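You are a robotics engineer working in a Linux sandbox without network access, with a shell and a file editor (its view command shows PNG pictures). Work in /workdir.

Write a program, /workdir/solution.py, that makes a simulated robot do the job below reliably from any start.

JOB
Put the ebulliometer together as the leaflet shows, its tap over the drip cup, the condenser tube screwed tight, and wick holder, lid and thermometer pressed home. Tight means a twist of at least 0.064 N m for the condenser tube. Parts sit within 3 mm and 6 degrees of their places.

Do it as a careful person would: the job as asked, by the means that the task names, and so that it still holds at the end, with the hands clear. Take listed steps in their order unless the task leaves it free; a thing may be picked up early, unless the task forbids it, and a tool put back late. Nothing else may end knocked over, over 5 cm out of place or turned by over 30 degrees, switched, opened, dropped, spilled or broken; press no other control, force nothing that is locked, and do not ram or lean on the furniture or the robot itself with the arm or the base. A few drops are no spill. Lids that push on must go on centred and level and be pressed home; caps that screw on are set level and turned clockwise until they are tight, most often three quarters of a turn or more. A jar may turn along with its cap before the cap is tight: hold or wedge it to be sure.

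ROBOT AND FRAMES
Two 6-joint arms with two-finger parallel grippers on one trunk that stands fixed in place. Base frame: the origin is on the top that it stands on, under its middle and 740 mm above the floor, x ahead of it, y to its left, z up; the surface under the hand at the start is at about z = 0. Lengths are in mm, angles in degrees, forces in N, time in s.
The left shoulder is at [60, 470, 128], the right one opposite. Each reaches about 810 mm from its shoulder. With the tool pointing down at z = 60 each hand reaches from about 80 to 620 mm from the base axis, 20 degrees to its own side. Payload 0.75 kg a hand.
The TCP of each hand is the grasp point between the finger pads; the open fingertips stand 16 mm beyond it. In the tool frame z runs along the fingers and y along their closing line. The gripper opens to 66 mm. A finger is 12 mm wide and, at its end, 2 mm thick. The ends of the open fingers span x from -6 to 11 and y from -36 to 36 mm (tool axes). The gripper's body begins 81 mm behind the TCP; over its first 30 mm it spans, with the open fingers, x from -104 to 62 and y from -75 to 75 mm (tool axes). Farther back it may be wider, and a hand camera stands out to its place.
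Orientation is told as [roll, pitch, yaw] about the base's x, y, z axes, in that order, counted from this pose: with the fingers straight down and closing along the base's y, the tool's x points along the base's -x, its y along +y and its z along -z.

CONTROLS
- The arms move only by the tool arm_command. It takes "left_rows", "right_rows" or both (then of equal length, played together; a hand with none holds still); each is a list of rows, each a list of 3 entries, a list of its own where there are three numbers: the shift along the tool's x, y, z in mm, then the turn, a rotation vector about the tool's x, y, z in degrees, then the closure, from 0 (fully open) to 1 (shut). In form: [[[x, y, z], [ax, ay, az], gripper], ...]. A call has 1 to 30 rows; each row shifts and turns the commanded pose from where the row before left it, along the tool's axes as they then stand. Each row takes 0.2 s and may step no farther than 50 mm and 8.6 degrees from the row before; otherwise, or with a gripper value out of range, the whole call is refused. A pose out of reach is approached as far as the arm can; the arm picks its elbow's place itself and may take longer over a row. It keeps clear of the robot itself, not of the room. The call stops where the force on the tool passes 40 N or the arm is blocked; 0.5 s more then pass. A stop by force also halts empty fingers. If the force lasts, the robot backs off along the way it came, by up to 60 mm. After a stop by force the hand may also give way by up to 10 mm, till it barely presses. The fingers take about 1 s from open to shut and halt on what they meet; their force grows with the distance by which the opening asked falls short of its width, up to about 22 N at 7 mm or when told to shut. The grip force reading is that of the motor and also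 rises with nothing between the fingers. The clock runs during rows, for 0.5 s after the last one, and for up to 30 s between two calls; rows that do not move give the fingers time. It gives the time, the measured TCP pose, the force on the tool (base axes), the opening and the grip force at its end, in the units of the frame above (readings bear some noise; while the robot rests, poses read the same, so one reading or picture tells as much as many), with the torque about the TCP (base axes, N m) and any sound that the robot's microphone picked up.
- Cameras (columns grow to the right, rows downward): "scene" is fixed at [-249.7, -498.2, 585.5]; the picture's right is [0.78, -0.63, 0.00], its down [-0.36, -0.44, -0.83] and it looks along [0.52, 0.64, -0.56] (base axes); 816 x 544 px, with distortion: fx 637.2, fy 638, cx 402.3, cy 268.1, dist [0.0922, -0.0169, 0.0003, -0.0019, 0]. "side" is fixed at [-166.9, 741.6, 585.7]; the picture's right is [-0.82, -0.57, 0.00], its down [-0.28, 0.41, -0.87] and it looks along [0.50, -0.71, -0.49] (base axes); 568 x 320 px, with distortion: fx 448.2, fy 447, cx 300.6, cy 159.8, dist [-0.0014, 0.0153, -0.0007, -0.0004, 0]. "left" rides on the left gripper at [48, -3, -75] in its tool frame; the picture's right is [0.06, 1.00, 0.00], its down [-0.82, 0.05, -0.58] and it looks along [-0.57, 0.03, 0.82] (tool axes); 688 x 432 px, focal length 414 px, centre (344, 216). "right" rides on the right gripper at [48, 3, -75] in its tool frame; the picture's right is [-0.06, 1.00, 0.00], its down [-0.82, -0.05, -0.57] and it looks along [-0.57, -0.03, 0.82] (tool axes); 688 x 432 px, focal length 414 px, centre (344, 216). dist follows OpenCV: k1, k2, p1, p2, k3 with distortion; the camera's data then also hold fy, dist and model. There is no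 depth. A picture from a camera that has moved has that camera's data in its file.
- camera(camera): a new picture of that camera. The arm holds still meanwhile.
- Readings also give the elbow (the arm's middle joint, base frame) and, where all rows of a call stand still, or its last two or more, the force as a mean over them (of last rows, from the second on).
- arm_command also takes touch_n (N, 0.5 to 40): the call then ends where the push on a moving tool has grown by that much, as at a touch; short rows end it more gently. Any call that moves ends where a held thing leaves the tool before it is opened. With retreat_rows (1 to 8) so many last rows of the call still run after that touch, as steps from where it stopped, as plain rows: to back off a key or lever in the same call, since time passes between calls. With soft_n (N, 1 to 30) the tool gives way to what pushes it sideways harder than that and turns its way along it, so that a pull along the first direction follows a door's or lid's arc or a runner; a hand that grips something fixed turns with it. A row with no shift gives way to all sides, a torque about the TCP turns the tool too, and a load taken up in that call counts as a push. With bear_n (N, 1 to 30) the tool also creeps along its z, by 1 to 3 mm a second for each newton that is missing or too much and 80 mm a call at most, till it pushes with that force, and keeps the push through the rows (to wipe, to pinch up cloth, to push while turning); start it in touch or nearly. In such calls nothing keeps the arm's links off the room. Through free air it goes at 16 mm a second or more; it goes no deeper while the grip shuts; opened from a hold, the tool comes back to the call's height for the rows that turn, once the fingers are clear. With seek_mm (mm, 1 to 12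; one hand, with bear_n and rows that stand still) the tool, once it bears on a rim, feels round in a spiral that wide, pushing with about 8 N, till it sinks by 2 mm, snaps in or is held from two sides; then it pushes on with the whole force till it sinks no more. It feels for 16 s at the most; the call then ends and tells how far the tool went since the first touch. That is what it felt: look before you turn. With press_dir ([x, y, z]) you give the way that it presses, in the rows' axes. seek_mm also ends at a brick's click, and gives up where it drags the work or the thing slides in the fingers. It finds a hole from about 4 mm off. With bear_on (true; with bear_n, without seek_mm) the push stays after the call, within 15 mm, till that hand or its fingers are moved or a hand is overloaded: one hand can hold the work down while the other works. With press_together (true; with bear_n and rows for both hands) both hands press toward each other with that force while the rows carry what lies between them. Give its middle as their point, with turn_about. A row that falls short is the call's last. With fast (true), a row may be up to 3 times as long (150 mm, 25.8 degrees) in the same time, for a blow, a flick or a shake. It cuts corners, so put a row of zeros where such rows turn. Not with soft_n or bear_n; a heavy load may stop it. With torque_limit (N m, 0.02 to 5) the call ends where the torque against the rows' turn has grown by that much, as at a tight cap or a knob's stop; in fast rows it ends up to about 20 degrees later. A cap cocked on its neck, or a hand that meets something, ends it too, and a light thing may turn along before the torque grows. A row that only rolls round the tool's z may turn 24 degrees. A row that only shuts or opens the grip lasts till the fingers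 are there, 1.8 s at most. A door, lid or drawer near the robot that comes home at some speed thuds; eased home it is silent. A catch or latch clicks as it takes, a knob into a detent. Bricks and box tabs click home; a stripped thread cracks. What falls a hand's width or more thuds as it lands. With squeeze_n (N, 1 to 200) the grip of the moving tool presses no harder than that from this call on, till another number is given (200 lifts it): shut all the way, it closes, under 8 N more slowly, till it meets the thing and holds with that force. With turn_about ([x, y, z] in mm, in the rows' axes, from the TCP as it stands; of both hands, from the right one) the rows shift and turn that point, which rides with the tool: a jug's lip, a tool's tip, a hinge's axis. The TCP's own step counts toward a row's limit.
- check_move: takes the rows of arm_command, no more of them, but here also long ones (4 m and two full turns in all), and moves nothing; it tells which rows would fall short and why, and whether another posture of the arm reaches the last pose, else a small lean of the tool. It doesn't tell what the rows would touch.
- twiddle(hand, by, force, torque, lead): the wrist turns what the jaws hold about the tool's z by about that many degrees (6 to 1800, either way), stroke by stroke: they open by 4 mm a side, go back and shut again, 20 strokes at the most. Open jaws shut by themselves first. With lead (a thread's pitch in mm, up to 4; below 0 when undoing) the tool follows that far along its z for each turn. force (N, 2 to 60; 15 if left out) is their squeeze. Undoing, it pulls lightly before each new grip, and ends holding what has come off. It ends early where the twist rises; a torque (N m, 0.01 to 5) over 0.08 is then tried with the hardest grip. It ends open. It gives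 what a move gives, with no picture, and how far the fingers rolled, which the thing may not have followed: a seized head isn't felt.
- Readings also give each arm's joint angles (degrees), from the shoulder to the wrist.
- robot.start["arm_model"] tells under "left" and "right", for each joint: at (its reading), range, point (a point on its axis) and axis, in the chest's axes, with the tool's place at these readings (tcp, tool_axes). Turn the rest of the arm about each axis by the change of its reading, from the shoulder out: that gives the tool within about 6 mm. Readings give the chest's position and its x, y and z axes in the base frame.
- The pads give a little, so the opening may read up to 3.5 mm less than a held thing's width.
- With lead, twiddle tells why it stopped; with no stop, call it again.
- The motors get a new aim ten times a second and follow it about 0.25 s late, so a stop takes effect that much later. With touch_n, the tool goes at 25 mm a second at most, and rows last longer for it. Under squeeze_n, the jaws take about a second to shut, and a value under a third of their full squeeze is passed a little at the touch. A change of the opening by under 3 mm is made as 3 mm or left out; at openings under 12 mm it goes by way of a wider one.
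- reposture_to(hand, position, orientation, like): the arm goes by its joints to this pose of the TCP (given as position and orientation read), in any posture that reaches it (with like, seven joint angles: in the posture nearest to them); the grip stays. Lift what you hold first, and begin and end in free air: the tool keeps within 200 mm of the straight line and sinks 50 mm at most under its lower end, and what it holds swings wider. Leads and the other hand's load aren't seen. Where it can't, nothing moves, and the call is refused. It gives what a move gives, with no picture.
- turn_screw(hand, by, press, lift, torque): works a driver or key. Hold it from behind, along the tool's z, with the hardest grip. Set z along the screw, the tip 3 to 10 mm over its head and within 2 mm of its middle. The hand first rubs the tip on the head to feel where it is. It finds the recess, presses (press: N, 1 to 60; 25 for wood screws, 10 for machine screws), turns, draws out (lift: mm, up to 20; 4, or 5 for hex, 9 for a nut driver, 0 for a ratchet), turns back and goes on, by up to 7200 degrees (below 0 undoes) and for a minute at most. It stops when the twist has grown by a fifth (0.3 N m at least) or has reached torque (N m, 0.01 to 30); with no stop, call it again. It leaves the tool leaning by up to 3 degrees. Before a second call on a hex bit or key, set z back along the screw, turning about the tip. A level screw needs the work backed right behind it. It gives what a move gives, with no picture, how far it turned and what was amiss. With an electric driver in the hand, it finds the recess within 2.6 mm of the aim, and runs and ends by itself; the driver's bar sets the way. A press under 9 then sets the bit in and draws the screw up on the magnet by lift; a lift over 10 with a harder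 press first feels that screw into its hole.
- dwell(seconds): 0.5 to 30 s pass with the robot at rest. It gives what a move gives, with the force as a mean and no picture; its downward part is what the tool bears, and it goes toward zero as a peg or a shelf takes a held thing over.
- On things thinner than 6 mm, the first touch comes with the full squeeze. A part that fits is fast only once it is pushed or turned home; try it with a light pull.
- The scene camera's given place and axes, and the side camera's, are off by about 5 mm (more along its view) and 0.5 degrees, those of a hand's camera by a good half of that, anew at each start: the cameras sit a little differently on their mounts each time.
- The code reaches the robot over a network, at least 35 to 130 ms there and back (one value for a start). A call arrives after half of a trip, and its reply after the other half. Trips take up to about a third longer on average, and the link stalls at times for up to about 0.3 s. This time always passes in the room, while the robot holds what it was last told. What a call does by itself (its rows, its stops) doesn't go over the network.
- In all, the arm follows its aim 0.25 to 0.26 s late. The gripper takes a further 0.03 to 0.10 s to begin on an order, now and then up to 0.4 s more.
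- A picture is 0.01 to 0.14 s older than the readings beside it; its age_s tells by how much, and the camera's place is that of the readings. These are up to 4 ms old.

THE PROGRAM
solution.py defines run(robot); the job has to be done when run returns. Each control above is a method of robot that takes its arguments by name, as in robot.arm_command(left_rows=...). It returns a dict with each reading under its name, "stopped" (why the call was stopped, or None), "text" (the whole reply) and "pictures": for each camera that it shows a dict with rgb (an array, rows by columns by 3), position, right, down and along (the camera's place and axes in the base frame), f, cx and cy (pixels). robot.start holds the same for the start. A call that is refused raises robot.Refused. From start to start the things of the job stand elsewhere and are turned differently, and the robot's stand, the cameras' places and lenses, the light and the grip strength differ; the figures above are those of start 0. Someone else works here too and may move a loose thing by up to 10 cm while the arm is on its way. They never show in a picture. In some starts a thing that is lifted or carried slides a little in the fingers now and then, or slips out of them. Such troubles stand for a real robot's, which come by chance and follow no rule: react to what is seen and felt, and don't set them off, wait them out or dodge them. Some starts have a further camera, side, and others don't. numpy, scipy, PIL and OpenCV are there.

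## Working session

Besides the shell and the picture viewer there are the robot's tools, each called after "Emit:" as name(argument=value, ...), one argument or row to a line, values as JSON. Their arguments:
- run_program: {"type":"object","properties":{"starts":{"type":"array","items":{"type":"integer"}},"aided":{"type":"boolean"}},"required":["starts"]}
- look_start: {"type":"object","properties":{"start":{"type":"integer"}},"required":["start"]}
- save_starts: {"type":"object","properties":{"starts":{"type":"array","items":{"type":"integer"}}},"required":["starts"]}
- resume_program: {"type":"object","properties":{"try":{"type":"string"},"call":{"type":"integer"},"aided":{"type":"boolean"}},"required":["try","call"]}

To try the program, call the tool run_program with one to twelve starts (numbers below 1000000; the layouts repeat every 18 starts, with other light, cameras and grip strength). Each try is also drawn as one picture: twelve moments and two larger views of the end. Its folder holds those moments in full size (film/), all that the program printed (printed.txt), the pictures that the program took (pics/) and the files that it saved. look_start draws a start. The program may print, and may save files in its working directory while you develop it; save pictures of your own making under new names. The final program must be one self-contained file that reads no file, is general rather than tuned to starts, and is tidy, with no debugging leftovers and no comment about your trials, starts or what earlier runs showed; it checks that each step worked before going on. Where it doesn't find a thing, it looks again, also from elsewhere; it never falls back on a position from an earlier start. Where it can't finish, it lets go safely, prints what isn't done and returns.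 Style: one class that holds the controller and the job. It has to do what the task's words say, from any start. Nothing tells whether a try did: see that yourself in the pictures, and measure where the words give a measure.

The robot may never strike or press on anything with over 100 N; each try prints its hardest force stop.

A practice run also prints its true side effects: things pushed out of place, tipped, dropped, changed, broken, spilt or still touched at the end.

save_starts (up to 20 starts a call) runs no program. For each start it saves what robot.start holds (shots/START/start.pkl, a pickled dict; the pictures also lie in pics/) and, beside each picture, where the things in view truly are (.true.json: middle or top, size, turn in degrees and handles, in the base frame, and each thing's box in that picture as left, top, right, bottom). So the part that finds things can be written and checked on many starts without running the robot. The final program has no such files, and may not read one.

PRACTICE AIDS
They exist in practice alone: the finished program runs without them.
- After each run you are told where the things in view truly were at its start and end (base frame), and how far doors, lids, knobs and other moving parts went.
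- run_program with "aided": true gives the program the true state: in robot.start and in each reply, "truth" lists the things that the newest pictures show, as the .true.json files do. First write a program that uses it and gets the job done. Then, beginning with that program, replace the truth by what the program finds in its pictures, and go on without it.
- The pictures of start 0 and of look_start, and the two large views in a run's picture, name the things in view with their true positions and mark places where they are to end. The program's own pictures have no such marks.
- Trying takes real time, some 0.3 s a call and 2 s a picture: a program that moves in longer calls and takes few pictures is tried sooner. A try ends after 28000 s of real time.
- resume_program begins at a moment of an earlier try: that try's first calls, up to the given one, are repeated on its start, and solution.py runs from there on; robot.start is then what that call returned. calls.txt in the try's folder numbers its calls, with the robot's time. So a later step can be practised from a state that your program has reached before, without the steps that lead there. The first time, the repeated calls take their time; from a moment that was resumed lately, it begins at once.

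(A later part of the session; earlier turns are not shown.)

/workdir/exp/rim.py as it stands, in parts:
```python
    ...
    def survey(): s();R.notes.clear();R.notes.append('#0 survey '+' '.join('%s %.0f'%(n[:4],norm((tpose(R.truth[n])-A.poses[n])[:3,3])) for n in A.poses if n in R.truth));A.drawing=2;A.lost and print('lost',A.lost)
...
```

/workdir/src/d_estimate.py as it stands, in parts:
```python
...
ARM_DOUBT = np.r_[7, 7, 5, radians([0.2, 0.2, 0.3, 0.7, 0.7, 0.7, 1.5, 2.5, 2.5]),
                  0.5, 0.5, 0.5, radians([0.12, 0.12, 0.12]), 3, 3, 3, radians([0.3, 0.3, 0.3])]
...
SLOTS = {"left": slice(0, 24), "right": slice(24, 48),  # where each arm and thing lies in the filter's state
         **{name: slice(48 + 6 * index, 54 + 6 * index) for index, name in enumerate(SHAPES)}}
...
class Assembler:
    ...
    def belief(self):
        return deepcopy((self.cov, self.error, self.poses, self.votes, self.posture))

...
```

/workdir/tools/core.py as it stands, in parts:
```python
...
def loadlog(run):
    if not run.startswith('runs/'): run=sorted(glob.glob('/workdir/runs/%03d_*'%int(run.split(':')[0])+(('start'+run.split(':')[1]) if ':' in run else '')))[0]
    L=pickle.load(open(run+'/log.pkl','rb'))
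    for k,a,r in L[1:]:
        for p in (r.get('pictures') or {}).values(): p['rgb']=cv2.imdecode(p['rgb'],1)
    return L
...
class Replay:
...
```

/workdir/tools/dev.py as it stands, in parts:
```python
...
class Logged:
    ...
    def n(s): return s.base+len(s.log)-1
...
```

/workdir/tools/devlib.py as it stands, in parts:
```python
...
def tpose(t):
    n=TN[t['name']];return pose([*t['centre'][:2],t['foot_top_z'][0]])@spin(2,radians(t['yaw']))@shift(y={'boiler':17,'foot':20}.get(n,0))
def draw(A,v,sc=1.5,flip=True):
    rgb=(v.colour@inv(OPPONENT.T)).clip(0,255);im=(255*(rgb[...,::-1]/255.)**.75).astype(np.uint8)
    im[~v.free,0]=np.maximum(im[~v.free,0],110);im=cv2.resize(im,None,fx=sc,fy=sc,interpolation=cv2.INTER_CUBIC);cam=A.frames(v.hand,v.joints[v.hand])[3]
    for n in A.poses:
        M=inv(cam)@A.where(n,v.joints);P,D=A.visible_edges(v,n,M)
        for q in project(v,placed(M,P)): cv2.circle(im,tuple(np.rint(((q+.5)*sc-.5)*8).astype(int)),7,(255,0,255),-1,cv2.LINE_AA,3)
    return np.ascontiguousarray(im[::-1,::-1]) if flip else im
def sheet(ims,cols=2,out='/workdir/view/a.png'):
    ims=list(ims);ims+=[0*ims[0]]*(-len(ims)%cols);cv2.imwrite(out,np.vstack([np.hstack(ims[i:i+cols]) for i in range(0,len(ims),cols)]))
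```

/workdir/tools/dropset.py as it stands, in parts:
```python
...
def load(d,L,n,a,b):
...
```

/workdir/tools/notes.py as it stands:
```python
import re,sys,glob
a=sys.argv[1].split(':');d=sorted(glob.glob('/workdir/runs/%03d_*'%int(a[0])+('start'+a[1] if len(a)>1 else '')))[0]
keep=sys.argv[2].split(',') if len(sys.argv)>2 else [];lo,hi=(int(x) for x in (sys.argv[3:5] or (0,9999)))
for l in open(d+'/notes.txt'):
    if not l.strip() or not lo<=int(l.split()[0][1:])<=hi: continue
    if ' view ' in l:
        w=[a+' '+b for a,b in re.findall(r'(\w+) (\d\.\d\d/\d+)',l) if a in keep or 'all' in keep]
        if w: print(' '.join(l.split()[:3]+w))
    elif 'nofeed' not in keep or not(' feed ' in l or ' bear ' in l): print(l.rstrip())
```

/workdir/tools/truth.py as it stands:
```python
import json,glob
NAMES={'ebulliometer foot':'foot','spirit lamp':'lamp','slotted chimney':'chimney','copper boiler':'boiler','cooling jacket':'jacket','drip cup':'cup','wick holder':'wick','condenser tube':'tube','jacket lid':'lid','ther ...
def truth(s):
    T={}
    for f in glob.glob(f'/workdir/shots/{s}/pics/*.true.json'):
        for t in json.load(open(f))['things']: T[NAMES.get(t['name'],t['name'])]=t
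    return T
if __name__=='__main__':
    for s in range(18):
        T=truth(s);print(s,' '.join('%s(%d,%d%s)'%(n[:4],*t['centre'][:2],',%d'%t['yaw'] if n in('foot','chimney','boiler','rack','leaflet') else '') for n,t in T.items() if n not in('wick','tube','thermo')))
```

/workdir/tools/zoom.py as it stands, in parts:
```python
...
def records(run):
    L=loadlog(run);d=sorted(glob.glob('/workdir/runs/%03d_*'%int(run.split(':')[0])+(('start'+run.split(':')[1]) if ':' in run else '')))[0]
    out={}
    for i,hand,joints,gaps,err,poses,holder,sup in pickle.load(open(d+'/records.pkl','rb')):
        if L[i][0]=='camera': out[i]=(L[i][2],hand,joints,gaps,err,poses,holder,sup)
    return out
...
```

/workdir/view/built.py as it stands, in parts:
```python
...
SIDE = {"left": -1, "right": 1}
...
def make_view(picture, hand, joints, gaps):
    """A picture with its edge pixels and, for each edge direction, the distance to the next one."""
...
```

View /workdir/runs/029_start112/film.png

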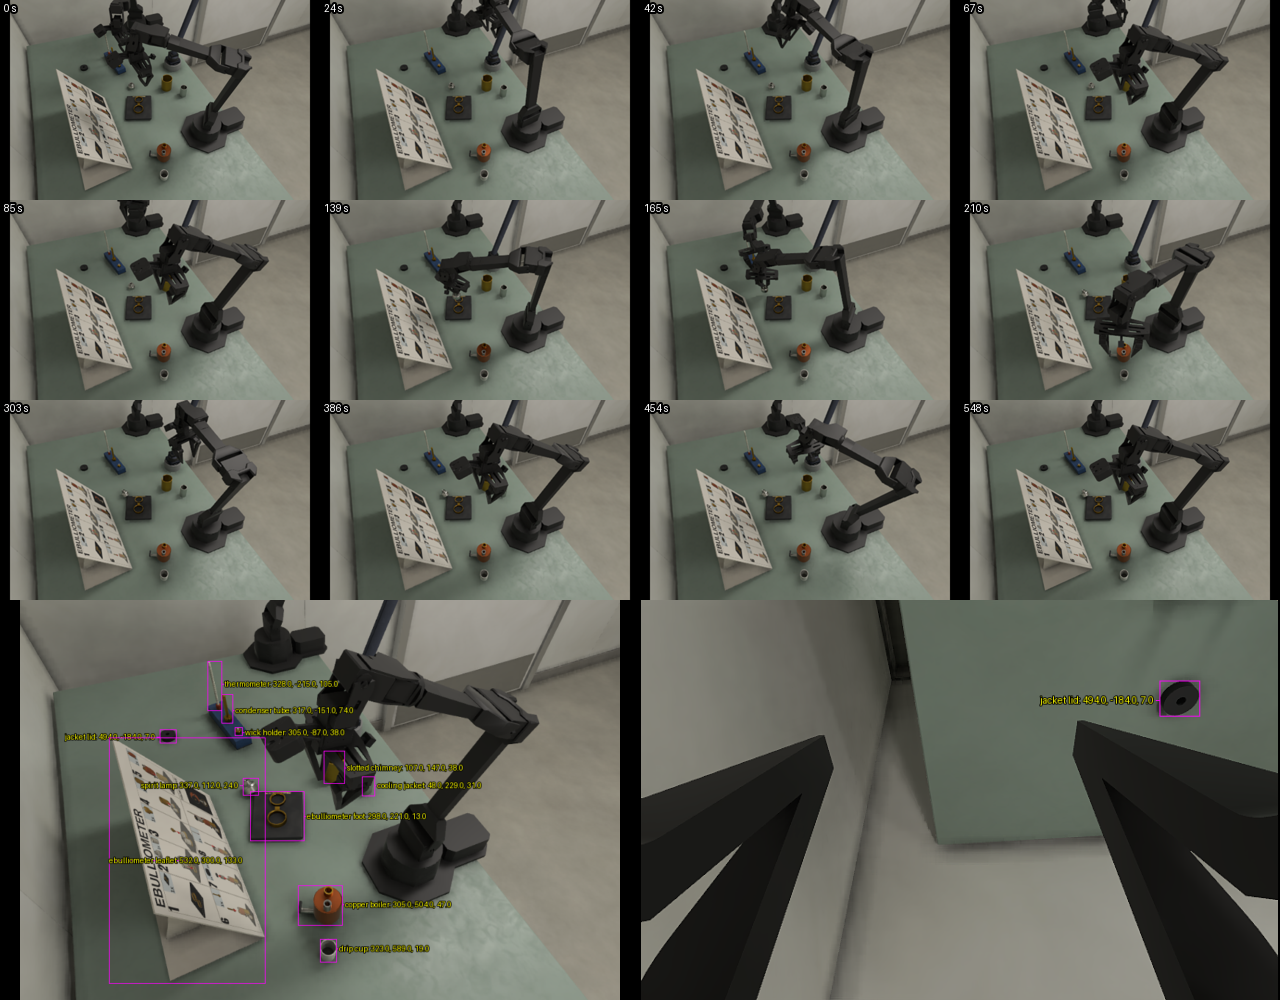

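```bash
cd /workdir && cat > tools/r112.py <<'E'
exec(open('/workdir/tools/core.py').read())
L=loadlog('29:112');R=Replay(L,75);A=Assembler(R);Assembler.note=lambda *a:None
O=Assembler.observe_all;views=[]
def oa(A,v):
    f=O(A,v);views.append(v);print(R.i,v.hand[0],' '.join('%s %.2f/%d'%(n[:4],x.support,x.count) for n,x in f.items() if x));return f
Assembler.observe_all=oa
F=A.find
def find(n,v,t):
    e=F(n,v,t);print('find',n,'%.2f'%e,n in A.poses and n in R.truth and (A.poses[n]-tpose(R.truth[n]))[:3,3],'err r',np.degrees(A.error['right'][6:12]),A.error['right'][:3]);return e
A.find=find
A.survey()
for h in SIDE: e=A.error[h];s=np.sqrt(A.cov.diagonal()[SLOTS[h]]);print(h,e[:3],np.degrees(e[3:12]),e[18:21],np.degrees(e[21:]));print('   sd',s[:3],np.degrees(s[3:12]),s[18:21],np.degrees(s[21:]))
pickle.dump((A.belief(),views),open('view/r112.pkl','wb'))
S=pickle.load(open('runs/024_start112/state_0.pkl','rb')) if 0 else None
sheet([draw(A,v,0.8) for v in views if v.hand=='right'][:12],3)
E
python3 tools/r112.py
```

```text
find foot 3.82 [-2.74  0.29 -0.  ] err r [ 0.03  0.36  0.13  0.14 -0.52 -0.21] [-1.03 -0.51 -1.62]
find rack 3.64 [-1.75  0.81 -0.  ] err r [ 0.31  0.68 -0.15  0.   -0.48  0.27] [-2.   -0.45  1.82]
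find leaflet 3.58 [-3.41  2.8   0.01] err r [ 0.37  0.74 -0.16 -0.04 -0.49  0.3 ] [-1.63  0.38  2.41]
find boiler 1.24 [-4.14  0.81 -0.  ] err r [ 0.36  0.71 -0.12 -0.04 -0.54  0.3 ] [-2.12 -0.28  2.42]
find chimney 1.89 [-2.    0.62 -0.  ] err r [ 0.45  0.71 -0.16 -0.05 -0.52  0.32] [-1.54  0.06  2.4 ]
find lid 2.85 [ 0.19  2.17 -0.  ] err r [ 0.4   0.7  -0.18  0.01 -0.57  0.27] [-1.71 -0.81  2.38]
find cup 1.27 [-5.06  2.29  0.  ] err r [ 0.4   0.7  -0.18  0.01 -0.56  0.27] [-1.63 -0.78  2.36]
find jacket 1.52 [-3.27  0.74  0.  ] err r [ 0.4   0.69 -0.18  0.01 -0.56  0.28] [-1.82 -0.77  2.34]
find lamp 1.83 [-1.81  2.22 -0.  ] err r [ 0.39  0.67 -0.18  0.02 -0.55  0.26] [-1.74 -1.03  2.16]
find tube 2.10 [-1.15  1.4  -0.23] err r [ 0.37  0.7  -0.2   0.04 -0.55  0.25] [-1.61 -1.13  2.44]
find thermometer 2.52 [-0.43  1.38  0.16] err r [ 0.4   0.63 -0.17  0.01 -0.57  0.29] [-1.63 -1.13  2.35]
find wick 1.43 [-0.93  1.32 -0.1 ] err r [ 0.42  0.65 -0.17  0.01 -0.57  0.32] [-1.63 -1.09  2.45]
52 l cup 0.94/82 boil 0.81/265
52 l boil 0.71/305 cup 0.70/62 jack 0.84/23 leaf 0.98/15
52 l boil 0.73/303 cup 0.70/69 leaf 0.84/18 foot 0.99/27
52 l boil 0.66/303 foot 0.87/166 cup 0.82/32 jack 0.83/63 leaf 0.98/26 lamp 0.64/177 chim 0.91/81
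52 l foot 0.88/241 chim 0.86/235 jack 0.87/118 lamp 0.74/170 leaf 0.93/20 rack 0.77/108 tube 0.67/69 wick 0.66/90 ther 0.76/15
52 l foot 0.88/297 chim 0.78/228 lamp 0.61/175 jack 0.75/119 leaf 0.94/37
52 l foot 0.91/295 lamp 0.05/43 boil 0.77/32 leaf 0.97/38 rack 0.83/28
52 l boil 0.75/63 leaf 0.97/41 cup 0.72/98
52 l foot 0.86/90 leaf 0.98/44
52 l foot 0.86/136 lamp 0.85/23 leaf 0.93/43 wick 0.57/19 rack 0.82/99 tube 0.62/118 ther 0.63/139 lid 0.86/91
52 l foot 0.89/245 chim 0.79/254 jack 0.93/118
52 l foot 0.91/215 lamp 0.71/174 chim 0.81/120 leaf 0.96/16 wick 0.58/91 rack 0.76/152 tube 0.67/131 ther 0.61/117 lid 0.85/91
52 r 
52 r 
52 r 
52 r rack 0.93/71 ther 0.80/26
52 r foot 0.84/70 lamp 0.90/166 wick 0.79/94 rack 0.83/136 tube 0.78/130 ther 0.82/101 lid 0.94/42
52 r chim 0.88/204 wick 0.75/98 rack 0.82/152 tube 0.79/129 ther 0.81/94 lid 0.96/30
52 r lamp 0.95/172 wick 0.71/72 rack 0.97/105 tube 0.69/129 ther 0.91/147 lid 0.90/89
52 r 
52 r rack 0.95/35 lid 0.95/89
52 r foot 0.88/59 wick 0.70/27 rack 0.92/78 leaf 0.96/78 tube 0.76/89 ther 0.87/121 lid 0.90/88
52 r rack 0.94/75 tube 0.79/85 ther 0.85/114
52 r foot 0.89/268 lamp 0.83/165 wick 0.73/94 rack 0.93/133 tube 0.80/129 leaf 0.95/68 boil 0.67/305 ther 0.82/120 lid 0.85/73
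left [0.14 0.02 0.08] [ 0.15  0.31 -0.03  0.16 -0.16 -0.05 -1.45  1.44  0.29] [-0.37 -0.07 -4.31] [-0.27  0.35  0.01]
   sd [2.05 1.87 1.98] [0.1  0.09 0.28 0.35 0.17 0.42 0.08 0.35 0.32] [0.54 0.92 1.28] [0.07 0.18 0.25]
right [-1.38 -1.39  2.87] [-0.14 -0.07  0.07  0.41  0.59 -0.27  0.05 -0.47  0.28] [ 1.92 -2.24 -3.41] [-0.23  0.19  0.13]
   sd [3.2  2.05 2.2 ] [0.14 0.12 0.28 0.36 0.2  0.44 0.1  0.38 0.33] [0.72 0.93 1.28] [0.08 0.19 0.25]
```

View /workdir/view/a.png

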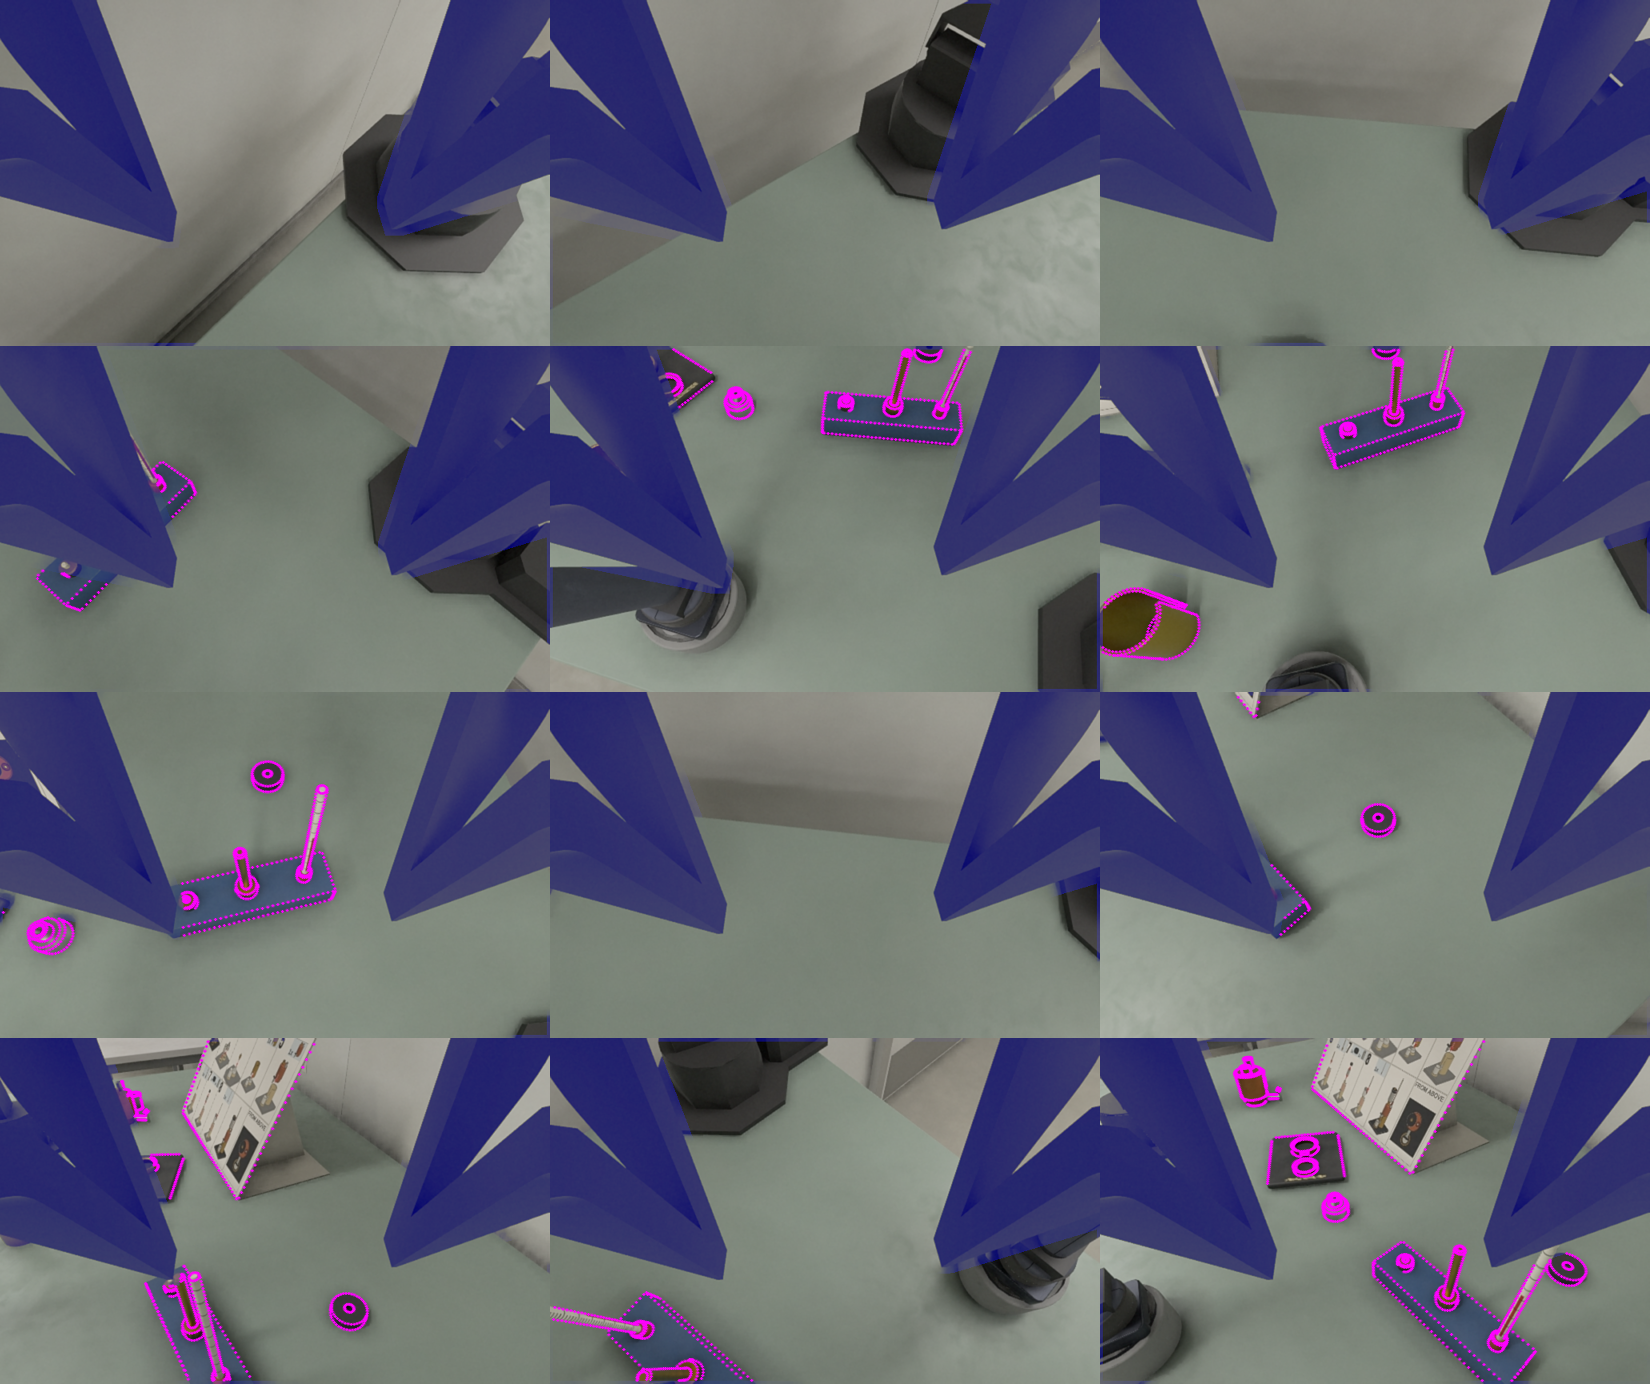

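```bash
cd /workdir && cat > tools/r112b.py <<'E'
exec(open('/workdir/tools/core.py').read())
L=loadlog('29:112');rec=pickle.load(open('runs/029_start112/records.pkl','rb'))
A=Assembler(SimpleNamespace(start=L[0][2]));ims=[]
for i in range(64,79):
    k,a,r=L[i]
    if k!='camera': print(i,list(a)[0],len(list(a.values())[0]),'R',r['right_position'],r['right_joint angles'],r['right_contact_force'],'L',r['left_contact_force'],r['stopped'],r.get('heard'))
prev=None
for i,h,j,g,e,P,H,S in rec:
    if 66<=i<=77:
        A.error,A.poses,A.holder=e,P,H
        v=make_view(L[i][2]['pictures'][h],h,j,g);ims.append(draw(A,v,0.9));print(i,h,{n:round(float(s),2) for n,s in S.items()},np.degrees(e['right'][6:12]),e['right'][12:15],np.degrees(e['right'][15:18]))
sheet(ims[:6],3)
E
python3 tools/r112b.py
```

```text
64 left_rows 9 R [280.4, -475.8, 375.9] [-2.6, -24.9, 0.0, 85.4, 1.3, 110.3, -1.6] [0.6, 1.3, 0.2] L [4.5, -3.0, -0.6] None None
65 left_rows 3 R [280.5, -475.8, 376.0] [-2.6, -24.9, 0.0, 85.4, 1.3, 110.3, -1.6] [0.6, 1.0, -0.8] L [0.3, -1.4, 2.1] None None
67 right_rows 22 R [252.9, 80.9, 167.5] [70.1, 28.1, 0.0, 65.6, 2.0, 59.3, -5.5] [-3.5, -8.2, -1.8] L [0.4, -0.2, 1.8] None None
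69 right_rows 8 R [332.3, 136.8, 107.5] [57.4, 50.1, 0.0, 43.4, 34.2, 60.3, -58.3] [-7.1, -11.2, -0.9] L [1.4, 0.2, 1.5] None None
71 right_rows 6 R [301.8, 129.6, 82.5] [62.5, 40.5, 0.0, 65.8, 28.9, 40.0, -43.8] [4.4, 8.2, -2.8] L [-0.6, 1.2, 0.9] None None
73 right_rows 6 R [292.4, 75.3, 157.3] [62.5, 31.5, 0.0, 62.4, 15.1, 61.4, -32.3] [1.5, 3.3, -3.4] L [0.3, -0.1, 1.4] None None
76 left_rows 9 R [316.4, 58.0, 155.5] [59.9, 31.3, 0.0, 62.5, 14.0, 63.0, -37.9] [1.1, -14.3, -0.8] L [0.0, 32.4, 1.4] None None
78 left_rows 6 R [325.8, 48.6, 150.2] [58.8, 31.3, 0.0, 63.1, 13.3, 63.6, -40.2] [-1.5, -2.1, -1.1] L [2.2, -0.7, -0.8] stopped in row 4 (left hand): the force on the tool passed its limit at 41 N (the readings are from after the stop) (hand on the other arm); the commanded pose is now the measured one None
66 left {'foot': 0.8, 'chimney': 0.74, 'lamp': 0.98} [ 1.32  3.04 -1.4  -1.07 -1.05  1.55] [-0.36 -0.08 -0.14] [ 0.01 -0.12 -0.02]
68 right {'chimney': 0.08, 'leaflet': 0.68, 'boiler': 0.23, 'foot': 0.24, 'lamp': 0.82} [ 0.94  2.65 -1.37 -0.89 -0.79  1.11] [-0.33 -0.35 -0.27] [ 0.09 -0.12  0.04]
70 right {'leaflet': 0.22, 'boiler': 0.25, 'cup': 0.36, 'foot': 0.12, 'lamp': 0.68} [ 0.99  2.52 -1.38 -0.93 -0.69  1.16] [-0.23 -0.13  0.04] [ 0.02 -0.03  0.01]
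72 right {'leaflet': 0.42, 'boiler': 0.2, 'cup': 0.19, 'foot': 0.17, 'lamp': 0.62} [ 0.97  2.38 -0.72 -0.89 -1.16  1.12] [0.54 0.18 0.46] [-0.01  0.06 -0.02]
74 right {'chimney': 0.34, 'leaflet': 0.43, 'boiler': 0.06, 'foot': 0.12, 'lamp': 0.78} [ 0.93  2.29 -0.52 -0.84 -1.27  1.06] [0.48 0.41 0.33] [-0.07  0.09 -0.05]
75 right {'chimney': 0.33, 'leaflet': 0.59, 'boiler': 0.06, 'foot': 0.17, 'lamp': 0.78} [ 0.77  1.96 -0.17 -0.76 -1.41  0.82] [0.28 0.24 0.  ] [ 0.06 -0.02 -0.08]
77 left {'foot': 0.95, 'lamp': 1.06} [ 0.8   1.84 -0.15 -0.8  -1.35  0.85] [ 0.08  0.28 -0.03] [ 0.04 -0.04 -0.07]
```

View /workdir/view/a.png

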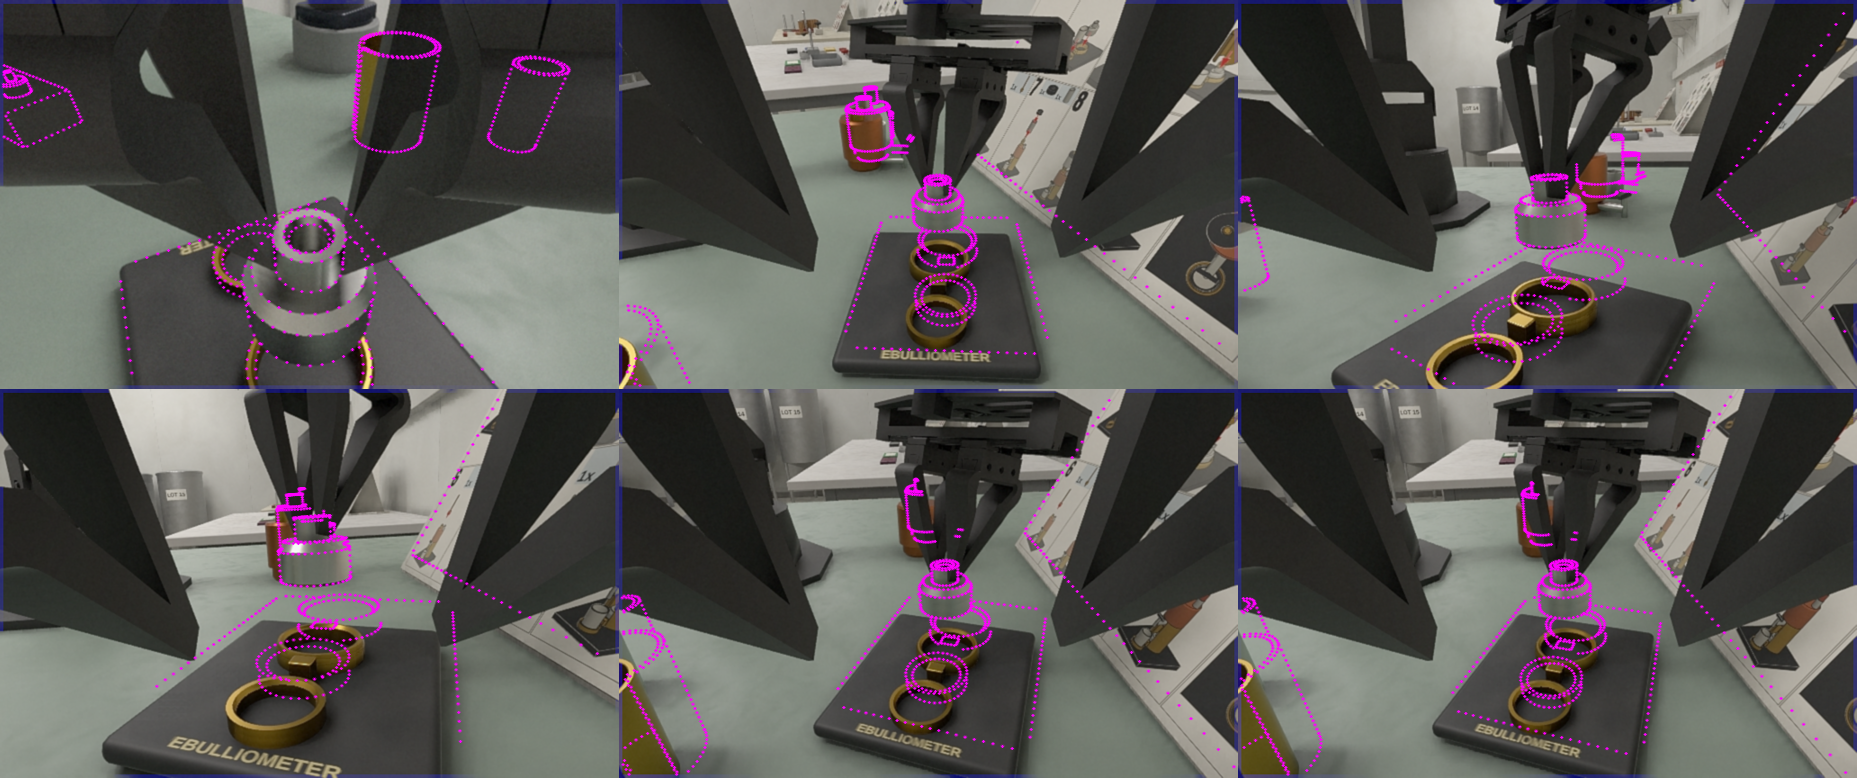

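```bash
cd /workdir && cat > tools/r112c.py <<'E'
exec(open('/workdir/tools/core.py').read())
Assembler.note=lambda *a:None
L=loadlog(sys.argv[1])
for seed in range(int(sys.argv[2]),int(sys.argv[3])):
    R=Replay(L,75);A=Assembler(R);A.rng=np.random.default_rng(seed);out=[];O=A.observe_all;F=A.find
    def oa(v):
        f=O(v);out.append('   %s %s '%(v.hand[0],np.degrees(A.error[v.hand][6:12]))+' '.join('%s %.2f/%d'%(n[:4],x.support,x.count) for n,x in f.items() if x));return f
    def find(n,v,t):
        e=F(n,v,t);out.append('   find %s %.2f l%s r%s'%(n,e,np.degrees(A.error['left'][6:12]),np.degrees(A.error['right'][6:12])));return e
    A.observe_all=oa;A.find=find;t=time.time();A.survey()
    chi={h:((A.error[h]/ARM_DOUBT)**2).sum() for h in SIDE}
    print(seed,'%.0fs'%(time.time()-t),*['%s %s chi %.1f'%(h[0],np.degrees(A.error[h][6:12]),chi[h]) for h in SIDE],flush=True)
    if max(chi.values())>22: print('\n'.join(out),flush=True)
E
export OMP_NUM_THREADS=1 OPENBLAS_NUM_THREADS=1; (timeout 560 python3 tools/r112c.py 29:112 1 9 > view/o1.txt &  timeout 560 python3 tools/r112c.py 29:112 9 17 > view/o2.txt; wait); cat view/o1.txt view/o2.txt | cut -c1-200 | head -120
```

```text
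1 72s l [ 0.27 -0.18 -0.12 -1.45  1.5   0.3 ] chi 9.2 r [ 0.29  0.6  -0.28  0.05 -0.46  0.28] chi 5.7
2 76s l [ 0.29 -0.16 -0.1  -1.45  1.48  0.3 ] chi 9.3 r [ 0.29  0.56 -0.25  0.03 -0.48  0.3 ] chi 5.4
3 74s l [ 0.21 -0.16 -0.05 -1.44  1.45  0.28] chi 8.5 r [ 0.33  0.57 -0.27  0.05 -0.46  0.28] chi 5.7
4 74s l [ 0.15 -0.16 -0.09 -1.44  1.48  0.34] chi 9.1 r [ 0.41  0.58 -0.28  0.05 -0.46  0.26] chi 6.0
5 72s l [ 0.19 -0.17 -0.04 -1.44  1.44  0.27] chi 8.5 r [ 0.36  0.58 -0.24  0.05 -0.48  0.29] chi 5.5
6 77s l [ 0.15 -0.17 -0.02 -1.44  1.43  0.29] chi 8.5 r [ 0.41  0.54 -0.25  0.04 -0.47  0.29] chi 5.4
7 73s l [ 0.24 -0.15 -0.07 -1.45  1.46  0.3 ] chi 8.6 r [ 0.34  0.57 -0.26  0.04 -0.47  0.3 ] chi 5.8
9 73s l [ 0.27 -0.19 -0.06 -1.45  1.46  0.31] chi 9.2 r [ 0.32  0.55 -0.24  0.05 -0.47  0.29] chi 5.3
10 74s l [ 0.21 -0.16 -0.07 -1.46  1.45  0.32] chi 8.9 r [ 0.38  0.61 -0.28  0.05 -0.48  0.3 ] chi 5.9
11 74s l [ 0.15 -0.16 -0.09 -1.44  1.48  0.28] chi 8.6 r [ 0.4   0.6  -0.27  0.04 -0.48  0.28] chi 5.9
12 74s l [ 0.3  -0.16 -0.09 -1.46  1.48  0.32] chi 8.9 r [ 0.28  0.59 -0.27  0.05 -0.46  0.29] chi 5.8
13 73s l [ 0.55 -0.31 -0.01 -1.43  1.46  0.28] chi 10.3 r [ 0.43  2.12 -0.85 -1.8  -1.98  0.46] chi 87.7
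   find foot 3.81 l[ 0.15  0.06 -0.04 -1.23  1.35  0.04] r[ 0.05  0.37  0.14  0.11 -0.5  -0.05]
   find rack 3.64 l[ 0.16  0.04 -0.01 -1.3   1.38  0.1 ] r[ 0.25  0.68 -0.16 -0.   -0.48  0.25]
   find leaflet 3.60 l[ 0.14  0.16 -0.08 -1.31  1.43  0.18] r[ 0.3   0.75 -0.16 -0.04 -0.49  0.28]
   find boiler 1.24 l[ 0.19  0.08 -0.1  -1.35  1.43  0.21] r[ 0.33  0.72 -0.13 -0.04 -0.54  0.28]
   find chimney 1.89 l[ 0.16  0.12 -0.04 -1.32  1.36  0.17] r[ 0.35  0.71 -0.18 -0.06 -0.51  0.33]
   find lid 2.86 l[ 0.13  0.11 -0.05 -1.31  1.35  0.16] r[ 0.3   0.69 -0.2   0.   -0.56  0.28]
   find cup 1.22 l[ 0.16  0.08  0.03 -1.35  1.29  0.19] r[ 0.31  0.69 -0.2   0.   -0.55  0.27]
   find jacket 1.52 l[ 0.17  0.07  0.02 -1.36  1.3   0.21] r[ 0.31  0.69 -0.2   0.   -0.55  0.27]
   find lamp 1.81 l[ 0.16  0.1   0.04 -1.37  1.25  0.2 ] r[ 0.31  0.67 -0.2   0.01 -0.55  0.26]
   find tube 2.10 l[ 0.15  0.06 -0.   -1.36  1.28  0.19] r[ 0.3   0.71 -0.24  0.04 -0.54  0.26]
   find thermometer 2.41 l[ 0.17  0.03  0.02 -1.37  1.28  0.2 ] r[ 0.33  0.59 -0.17  0.01 -0.54  0.29]
   find wick 1.36 l[ 0.18  0.03 -0.   -1.37  1.3   0.2 ] r[ 0.34  0.6  -0.18 -0.   -0.54  0.32]
   l [ 0.18  0.08  0.05 -1.47  1.25  0.27] cup 0.91/82 boil 0.82/265
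   l [ 0.34 -0.01  0.12 -1.56  1.32  0.37] boil 0.71/305 cup 0.71/62 jack 0.80/23 leaf 0.98/16
   l [ 0.36  0.01  0.09 -1.54  1.33  0.3 ] boil 0.73/304 cup 0.70/69 leaf 0.85/18 foot 0.99/27
   l [ 0.3  -0.06  0.03 -1.56  1.36  0.19] boil 0.66/304 foot 0.90/168 cup 0.77/33 jack 0.84/64 leaf 0.97/26 lamp 0.63/177 chim 0.91/81
   l [ 0.44 -0.07  0.12 -1.65  1.31  0.43] foot 0.88/241 chim 0.86/235 jack 0.85/117 lamp 0.75/169 leaf 0.92/20 rack 0.77/107 tube 0.67/69 wick 0.65/90 ther 0.76/16
   l [ 0.32 -0.2   0.25 -1.6   1.3   0.29] foot 0.88/297 chim 0.78/228 lamp 0.61/174 jack 0.76/118 leaf 0.94/36
   l [ 0.27 -0.14  0.31 -1.53  1.16  0.23] foot 0.90/295 lamp 0.05/43 boil 0.76/30 leaf 0.97/38 rack 0.81/29
   l [ 0.27 -0.11  0.41 -1.51  1.06  0.21] boil 0.74/63 leaf 0.97/41 cup 0.71/98
   l [ 0.29 -0.05  0.19 -1.51  1.22  0.3 ] foot 0.85/93 leaf 0.98/44
   l [ 0.25 -0.22  0.25 -1.46  1.21  0.28] foot 0.88/128 lamp 0.89/21 leaf 0.93/43 wick 0.62/19 rack 0.82/99 tube 0.62/118 ther 0.64/137 lid 0.85/91
   l [ 0.25 -0.2   0.02 -1.46  1.41  0.31] foot 0.89/246 chim 0.79/254 jack 0.93/119
   l [ 0.23 -0.18 -0.04 -1.45  1.45  0.3 ] foot 0.91/215 lamp 0.70/175 chim 0.81/120 leaf 0.96/16 wick 0.58/89 rack 0.75/152 tube 0.67/131 ther 0.61/118 lid 0.86/91
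   r [ 0.34  0.6  -0.18 -0.   -0.54  0.32] 
   r [ 0.34  0.6  -0.18 -0.   -0.54  0.32] 
   r [ 0.34  0.6  -0.18 -0.   -0.54  0.32] 
   r [-0.14  0.35 -0.34 -1.9  -1.41  2.56] wick 0.81/15 rack 0.08/86 ther 0.33/46
   r [ 0.15  1.7  -0.29 -1.76 -2.02 -0.05] foot 0.43/20 lamp 0.30/165 leaf 0.17/14 wick 0.15/77 rack 0.60/136 tube 0.31/103 ther 0.73/98 lid 0.86/39
   r [ 0.94  2.38 -0.65 -1.75 -2.96  0.97] chim 0.00/149 wick 0.35/96 rack 0.31/150 tube 0.54/129 ther 0.19/92 lid 0.66/36
   r [ 0.94  2.38 -0.65 -1.75 -2.96  0.97] lamp 0.03/81 rack 0.16/119 tube 0.16/129 ther 0.38/134 lid 0.34/89
   r [ 0.94  2.38 -0.65 -1.75 -2.96  0.97] 
   r [ 0.94  2.38 -0.65 -1.75 -2.96  0.97] lid 0.09/88
   r [ 0.4   1.88 -0.58 -1.86 -1.81  0.45] leaf 0.62/70 rack 0.33/56 tube 0.32/45 ther 0.52/93 lid 0.02/88
   r [ 0.4   1.88 -0.58 -1.86 -1.81  0.45] rack 0.03/81 tube 0.09/62 ther 0.14/146
   r [ 0.43  2.12 -0.85 -1.8  -1.98  0.46] foot 0.07/264 lamp 0.14/164 wick 0.05/99 leaf 0.74/65 boil 0.20/305 rack 0.52/152 tube 0.02/130 ther 0.00/98 lid 0.18/44
14 73s l [ 0.19 -0.17 -0.13 -1.45  1.51  0.31] chi 8.9 r [ 0.38  0.58 -0.28  0.04 -0.46  0.3 ] chi 5.7
15 75s l [ 0.25 -0.14 -0.08 -1.45  1.46  0.3 ] chi 8.6 r [ 0.32  0.57 -0.25  0.04 -0.48  0.3 ] chi 5.4
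```

```bash
cd /workdir && n=$(grep -n "plan lid" runs/029_start113/notes.txt | head -1 | cut -d: -f1); tail -n +$n runs/029_start113/notes.txt | cut -c1-200 | head -40; echo; python3 tools/notes.py 29:114 wick,lamp 165 290 | grep -v " feed " | cut -c1-170
```

```text
#482 979s plan lid left lean -45 price 8.9 way [  0.   0. -55.]
#486   view l lid 0.92/90
#491   view l lid 0.94/86
#501   view l rack 0.88/53 ther 0.81/106 lid 0.91/63
#503   view r leaf 0.94/20 tube 0.72/46 jack 0.98/87 lid 0.85/87
#503 1002s arrived lid w[-2.2  0.5 59. ] a[-0.  -0.5  0. ] sd 1.17 T[-3.   0.  58.7] tilt 1 yaw -131 F[ 2.8 -1.9  1.5] gap 42.0
#505   view r jack 0.99/85 leaf 0.99/19 lid 0.86/85
#507   view r jack 0.88/106 leaf 0.60/39 lid 0.77/70
#509   view r jack 0.87/113 tube 0.79/31 leaf 0.73/44 lid 0.84/73
#511   view r jack 0.95/94 lid 0.90/77
#513   view r jack 0.87/113 tube 0.64/27 boil 0.81/181 lid 0.75/73
#513 1016s hover lid w[-0.1  0.1 25.1] a[ 0.2 -0.1  0. ] sd 0.71 T[-1.   1.  24.7] tilt 0 yaw -131 F[ 0.1 -0.2  1.8] gap 42.0
#513 1016s RIM lid w[-0.1  0.1 25.1] a[ 0.2 -0.1  0. ] sd 0.71 T[-1.   1.  24.7] tilt 0 yaw -131 F[ 0.1 -0.2  1.8] gap 42.0
#514 1017s feed lid w[-5.2 -4.9 24.7] a[0.4 0.1 0. ] sd 0.74 x 2.5  F[ 3.3 -1.   3.3] gap 42.0
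#515 1018s feed lid w[-5.3 -3.7 19.7] a[-0.2  0.1  0. ] sd 0.73 x 0.5  F[-0.1 -1.9  0.1] gap 42.0
#516 1018s feed lid w[-6.7 -3.4 17.9] a[-0.3 -0.   0. ] sd 0.74 x 1.8  F[ 2.  -1.2  2.8] gap 42.0
#517 1019s feed lid w[-4.6 -6.2 16.6] a[ 0.6 -0.3  0. ] sd 0.74 x 3.5  F[-1.   2.6  7.8] gap 42.0
#518 1021s feed lid w[-4.7 -5.2 16.2] a[ 0.5 -0.2  0. ] sd 0.73 x 6.0  F[ 3.  -1.   8.1] gap 42.0
#519 1022s bear lid w[-4.2 -4.9 16.3] a[ 0.6 -0.   0. ] sd 0.73 x 8.0  F[0.5 0.7 7.6] gap 41.9
#520   view r boil 0.80/188 tube 0.60/23 jack 0.85/98 lid 0.73/72
#520 1023s fed lid w[-4.9 -4.3 15.9] a[0.3 0.2 0. ] sd 1.14 T[-5.  -5.  15.7] tilt 1 yaw -131 F[0.5 0.7 7.6] gap 41.9
#520 1023s LIE lid w[-4.9 -4.3 15.9] a[0.3 0.2 0. ] sd 1.14 T[-5.  -5.  15.7] tilt 1 yaw -131 0.0 F[0.5 0.7 7.6] gap 41.9
#521 1025s bear lid w[-4.2 -3.6 15.7] a[0.6 0.1 0. ] sd 1.14 x 12.0  F[-0.9 -0.9 12.4] gap 41.9
#522 1027s bear lid w[-4.9 -3.9 15.1] a[0.3 0.2 0. ] sd 1.14 x 16.0  F[-1.   1.2 12.7] gap 41.9
#523 1029s bear lid w[-5.4 -3.1 13.5] a[0.2 0.7 0. ] sd 1.14 x 20.0  F[-1.3 -0.7 19.5] gap 42.0
#524 1030s bear lid w[-5.4 -2.4 11.7] a[-0.  1.  0.] sd 1.14 x 24.0  F[ 1.  -1.1 21.3] gap 41.9
#525 1032s bear lid w[-4.4 -0.8  8.8] a[-0.2  1.6  0. ] sd 1.13 x 28.0  F[ 0.8 -2.5 25.3] gap 41.5
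#526 1033s bear lid w[-3.3  2.   1.2] a[-1.6  1.9  0. ] sd 1.13 x 32.0  F[ 1.9 -1.1 23.1] gap 41.4
#527 1036s bear lid w[ -2.7  11.9 -24.9] a[-5.5  3.6  0. ] sd 1.19 x 36.0  F[ 0.7 -1.9 12.2] gap 34.6
#527 1036s pressed lid w[-2.3  7.3 15.6] a[-5.5  3.6  0. ] sd 6.27 T[  43.  -348.  -226.3] tilt 174 yaw 33 F[ 0.7 -1.9 12.2] gap 34.6
#528   view r tube 0.19/23 jack 0.19/93 boil 0.22/182 lid 0.32/74
#531   view r jack 0.06/84 leaf 0.61/42 lid 0.28/84
#533   view r tube 0.23/20 jack 0.21/102 boil 0.27/85 leaf 0.93/21 lid 0.53/83
#533 1052s fed lid w[-2.9  6.6 31.6] a[ 1.3 -2.9  0. ] sd 1.85 T[  42.  -349.  -226.3] tilt 180 yaw 41 F[ 1.7 -2.6 11.7] gap 34.6
#534 1054s bear lid w[-2.8  6.4 31.9] a[ 1.2 -3.1  0. ] sd 1.85 x 0.0  F[-2.2  3.1  0.6] gap 34.6
#535 1055s TROUBLE  the fingers do not hold the lid
#556 1084s refind lid w[-287.5   30.1 -205.7] a[-45.8  34.4   0. ] sd 7.22 T[  42.  -337.  -227.3] tilt 180 yaw 39 0.35
#564 1099s refind lid w[-287.5   30.1 -205.7] a[-45.8  34.4   0. ] sd 7.22 T[  42.  -337.  -227.3] tilt 180 yaw 39 0
#610 1158s refind lid w[  40.  -334.7 -215. ] a[-0.1 -1.2  0. ] sd 10.42 T[  42.  -337.  -227.3] tilt 180 yaw 39 1.76
#610 1167s TROUBLE  no hand can take the lid to its seat

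#169 view r wick 0.79/77
#171 view l lamp 0.77/153 wick 0.50/100
#171 558s arrived wick w[ 4.1  2.8 41.6] a[0.1 1.1 0. ] sd 0.85 T[ 4.  3. 42.] tilt 1 yaw 24 F[-0.1 -0.5  2. ] gap 17.5
#173 view l lamp 0.70/153 wick 0.52/99
#176 view l lamp 0.84/144 wick 0.60/58
#178 view l lamp 0.75/135 wick 0.45/80
#180 view l lamp 0.80/135 wick 0.50/98
#182 view l lamp 0.82/136 wick 0.52/104
#182 577s hover wick w[-1.5 -0.9 21.5] a[ 0.8 -0.4  0. ] sd 0.70 T[-1.  0. 22.] tilt 1 yaw 25 F[-0.4 -0.8  0.7] gap 17.5
#182 577s RIM wick w[-1.5 -0.9 21.5] a[ 0.8 -0.4  0. ] sd 0.70 T[-1.  0. 22.] tilt 1 yaw 25 F[-0.4 -0.8  0.7] gap 17.5
#186 580s bear wick w[-7.7 -2.2 10.7] a[0.  0.1 0. ] sd 0.74 x 8.0  F[-2.5 -1.6  7.8] gap 17.5
#189 583s bear wick w[-7.1 -0.  10.6] a[-0.3 -0.1  0. ] sd 0.73 x 8.0  F[-0.1 -1.2  8.7] gap 17.5
#190 view l lamp 0.84/126 wick 0.53/105
#190 584s fed wick w[-7.6 -1.4 10.5] a[ 1.  -0.7  0. ] sd 1.24 T[-8. -2. 11.] tilt 1 yaw 25 F[-0.1 -1.2  8.7] gap 17.5
#190 584s LIE wick w[-7.6 -1.4 10.5] a[ 1.  -0.7  0. ] sd 1.24 T[-8. -2. 11.] tilt 1 yaw 25 0.0 F[-0.1 -1.2  8.7] gap 17.5
#191 585s bear wick w[-7.5 -1.4 10.4] a[ 0.8 -0.6  0. ] sd 1.24 x 12.0  F[ 2.6  3.8 12.4] gap 17.5
#192 586s bear wick w[-7.4 -1.2 10.4] a[ 0.7 -0.6  0. ] sd 1.24 x 16.0  F[ 0.5  2.9 13.9] gap 17.5
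#193 587s bear wick w[-7.3 -1.3 10.2] a[ 0.8 -0.6  0. ] sd 1.24 x 20.0  F[ 0.2 -0.2 19.3] gap 17.5
#194 588s bear wick w[-7.5 -1.9  8.9] a[ 1.  -0.4  0. ] sd 1.24 x 24.0  F[-1.6 -1.6 19.2] gap 17.5
#195 589s bear wick w[-7.6 -3.5  2.7] a[ 1.6 -0.6  0. ] sd 1.24 x 28.0  F[ 0.7  3.2 23.9] gap 17.5
#196 590s bear wick w[-7.9 -4.4  0. ] a[ 1.8 -0.4  0. ] sd 1.25 x 32.0  F[ 2.6  4.4 27.7] gap 17.5
#197 591s bear wick w[-8.2 -5.2 -2. ] a[ 1.9 -0.5  0. ] sd 1.25 x 36.0  F[ 1.   3.6 32.4] gap 17.5
#197 591s pressed wick w[-8.2 -4.7 10.5] a[ 1.9 -0.5  0. ] sd 5.39 T[-8. -2. 11.] tilt 1 yaw 25 F[ 1.   3.6 32.4] gap 17.5
#198 view l lamp 0.82/125 wick 0.53/103
#200 view l lamp 0.81/109 wick 0.24/41
#202 view l lamp 0.76/115 wick 0.31/62
#206 view l lamp 0.83/86 wick 0.23/44
#208 view l lamp 0.64/71 wick 0.25/75
#208 618s fed wick w[-8.8 -6.4  3.4] a[0.7 0.6 0. ] sd 2.02 T[-9. -4. 11.] tilt 2 yaw 23 F[ 0.4 -1.7 31.4] gap 15.0
#209 619s bear wick w[-8.9 -5.9  4.2] a[0.5 0.1 0. ] sd 2.02 x 0.0  F[-0.6 -1.1  4.8] gap 15.0
#212 view l lamp 0.64/106 wick 0.47/84
#214 view l lamp 0.87/135 wick 0.40/77
#216 view l lamp 0.83/139 wick 0.57/83
#220 view l lamp 0.76/144 wick 0.53/94
#222 view l lamp 0.85/147 wick 0.47/87
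#222 637s hover wick w[ 2.5  4.8 35. ] a[ 0.5 -0.4  0. ] sd 1.06 T[ 3.  5. 35.] tilt 1 yaw 24 F[-2.6 -2.4 -0.5] gap 15.0
#233 view l lamp 0.71/118 wick 0.47/88
#233 645s fed wick w[ 0.1  1.3 16.5] a[-0.3  0.3  0. ] sd 1.75 T[ 0.  1. 17.] tilt 0 yaw 23 F[1.6 3.2 7.5] gap 15.0
#234 646s bear wick w[ 0.2  1.5 16.7] a[-0.3  0.1  0. ] sd 1.75 x 0.0  F[2.2 2.8 2.9] gap 15.0
#237 view l lamp 0.73/137 wick 0.51/87
#240 view l lamp 0.78/143 wick 0.55/96
#242 view l lamp 0.78/140 wick 0.57/92
#244 view l lamp 0.80/137 wick 0.59/82
#246 view l lamp 0.80/133 wick 0.53/75
#246 663s hover wick w[ 0.7 -0.  23.7] a[ 0.4 -0.2  0. ] sd 1.02 T[ 1. -1. 24.] tilt 1 yaw 23 F[ 1.4  1.6 -2.5] gap 15.0
#254 view l lamp 0.85/109 wick 0.53/75
#254 669s fed wick w[-0.9  0.7 16.6] a[-1.3  0.   0. ] sd 1.23 T[-1. -1. 17.] tilt 0 yaw 22 F[-2.8 -4.1 11.2] gap 15.0
#255 671s bear wick w[-1.3  0.5 16.9] a[-1.2 -0.2  0. ] sd 1.23 x 0.0  F[0.2 0.1 3.8] gap 15.0
#258 view l lamp 0.83/118 wick 0.53/76
#262 view l lamp 0.78/142 wick 0.52/95
#264 view l lamp 0.81/139 wick 0.50/89
#266 view l lamp 0.80/136 wick 0.46/80
#268 view l lamp 0.65/134 wick 0.48/86
#268 691s hover wick w[-0.9  0.5 23.7] a[0.3 0.2 0. ] sd 1.07 T[ 0.  0. 24.] tilt 1 yaw 22 F[ 1.2  0.9 -2.1] gap 15.0
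#276 view l lamp 0.59/123 wick 0.52/86
#276 697s fed wick w[ 1.3  0.6 16.5] a[0.3 1.1 0. ] sd 1.40 T[ 2.  1. 17.] tilt 1 yaw 23 F[ 5.2 10.5 10.6] gap 15.0
#277 699s bear wick w[ 1.6  0.8 16.9] a[0. 1. 0.] sd 1.41 x 0.0  F[-2.1 -3.9 -1.4] gap 15.0
#278 699s TROUBLE  the wick does not go in
#283 view r lamp 0.96/63 wick 0.80/71
#285 view l lamp 0.82/148 wick 0.51/81
#285 717s arrived wick w[ 2.6  4.  44.5] a[-0.3 -0.4  0. ] sd 1.22 T[ 3.  4. 45.] tilt 1 yaw 22 F[ 0.1 -0.2  1.7] gap 15.0
#287 view l lamp 0.79/140 wick 0.48/80
#289 view l lamp 0.80/142 wick 0.49/86
```

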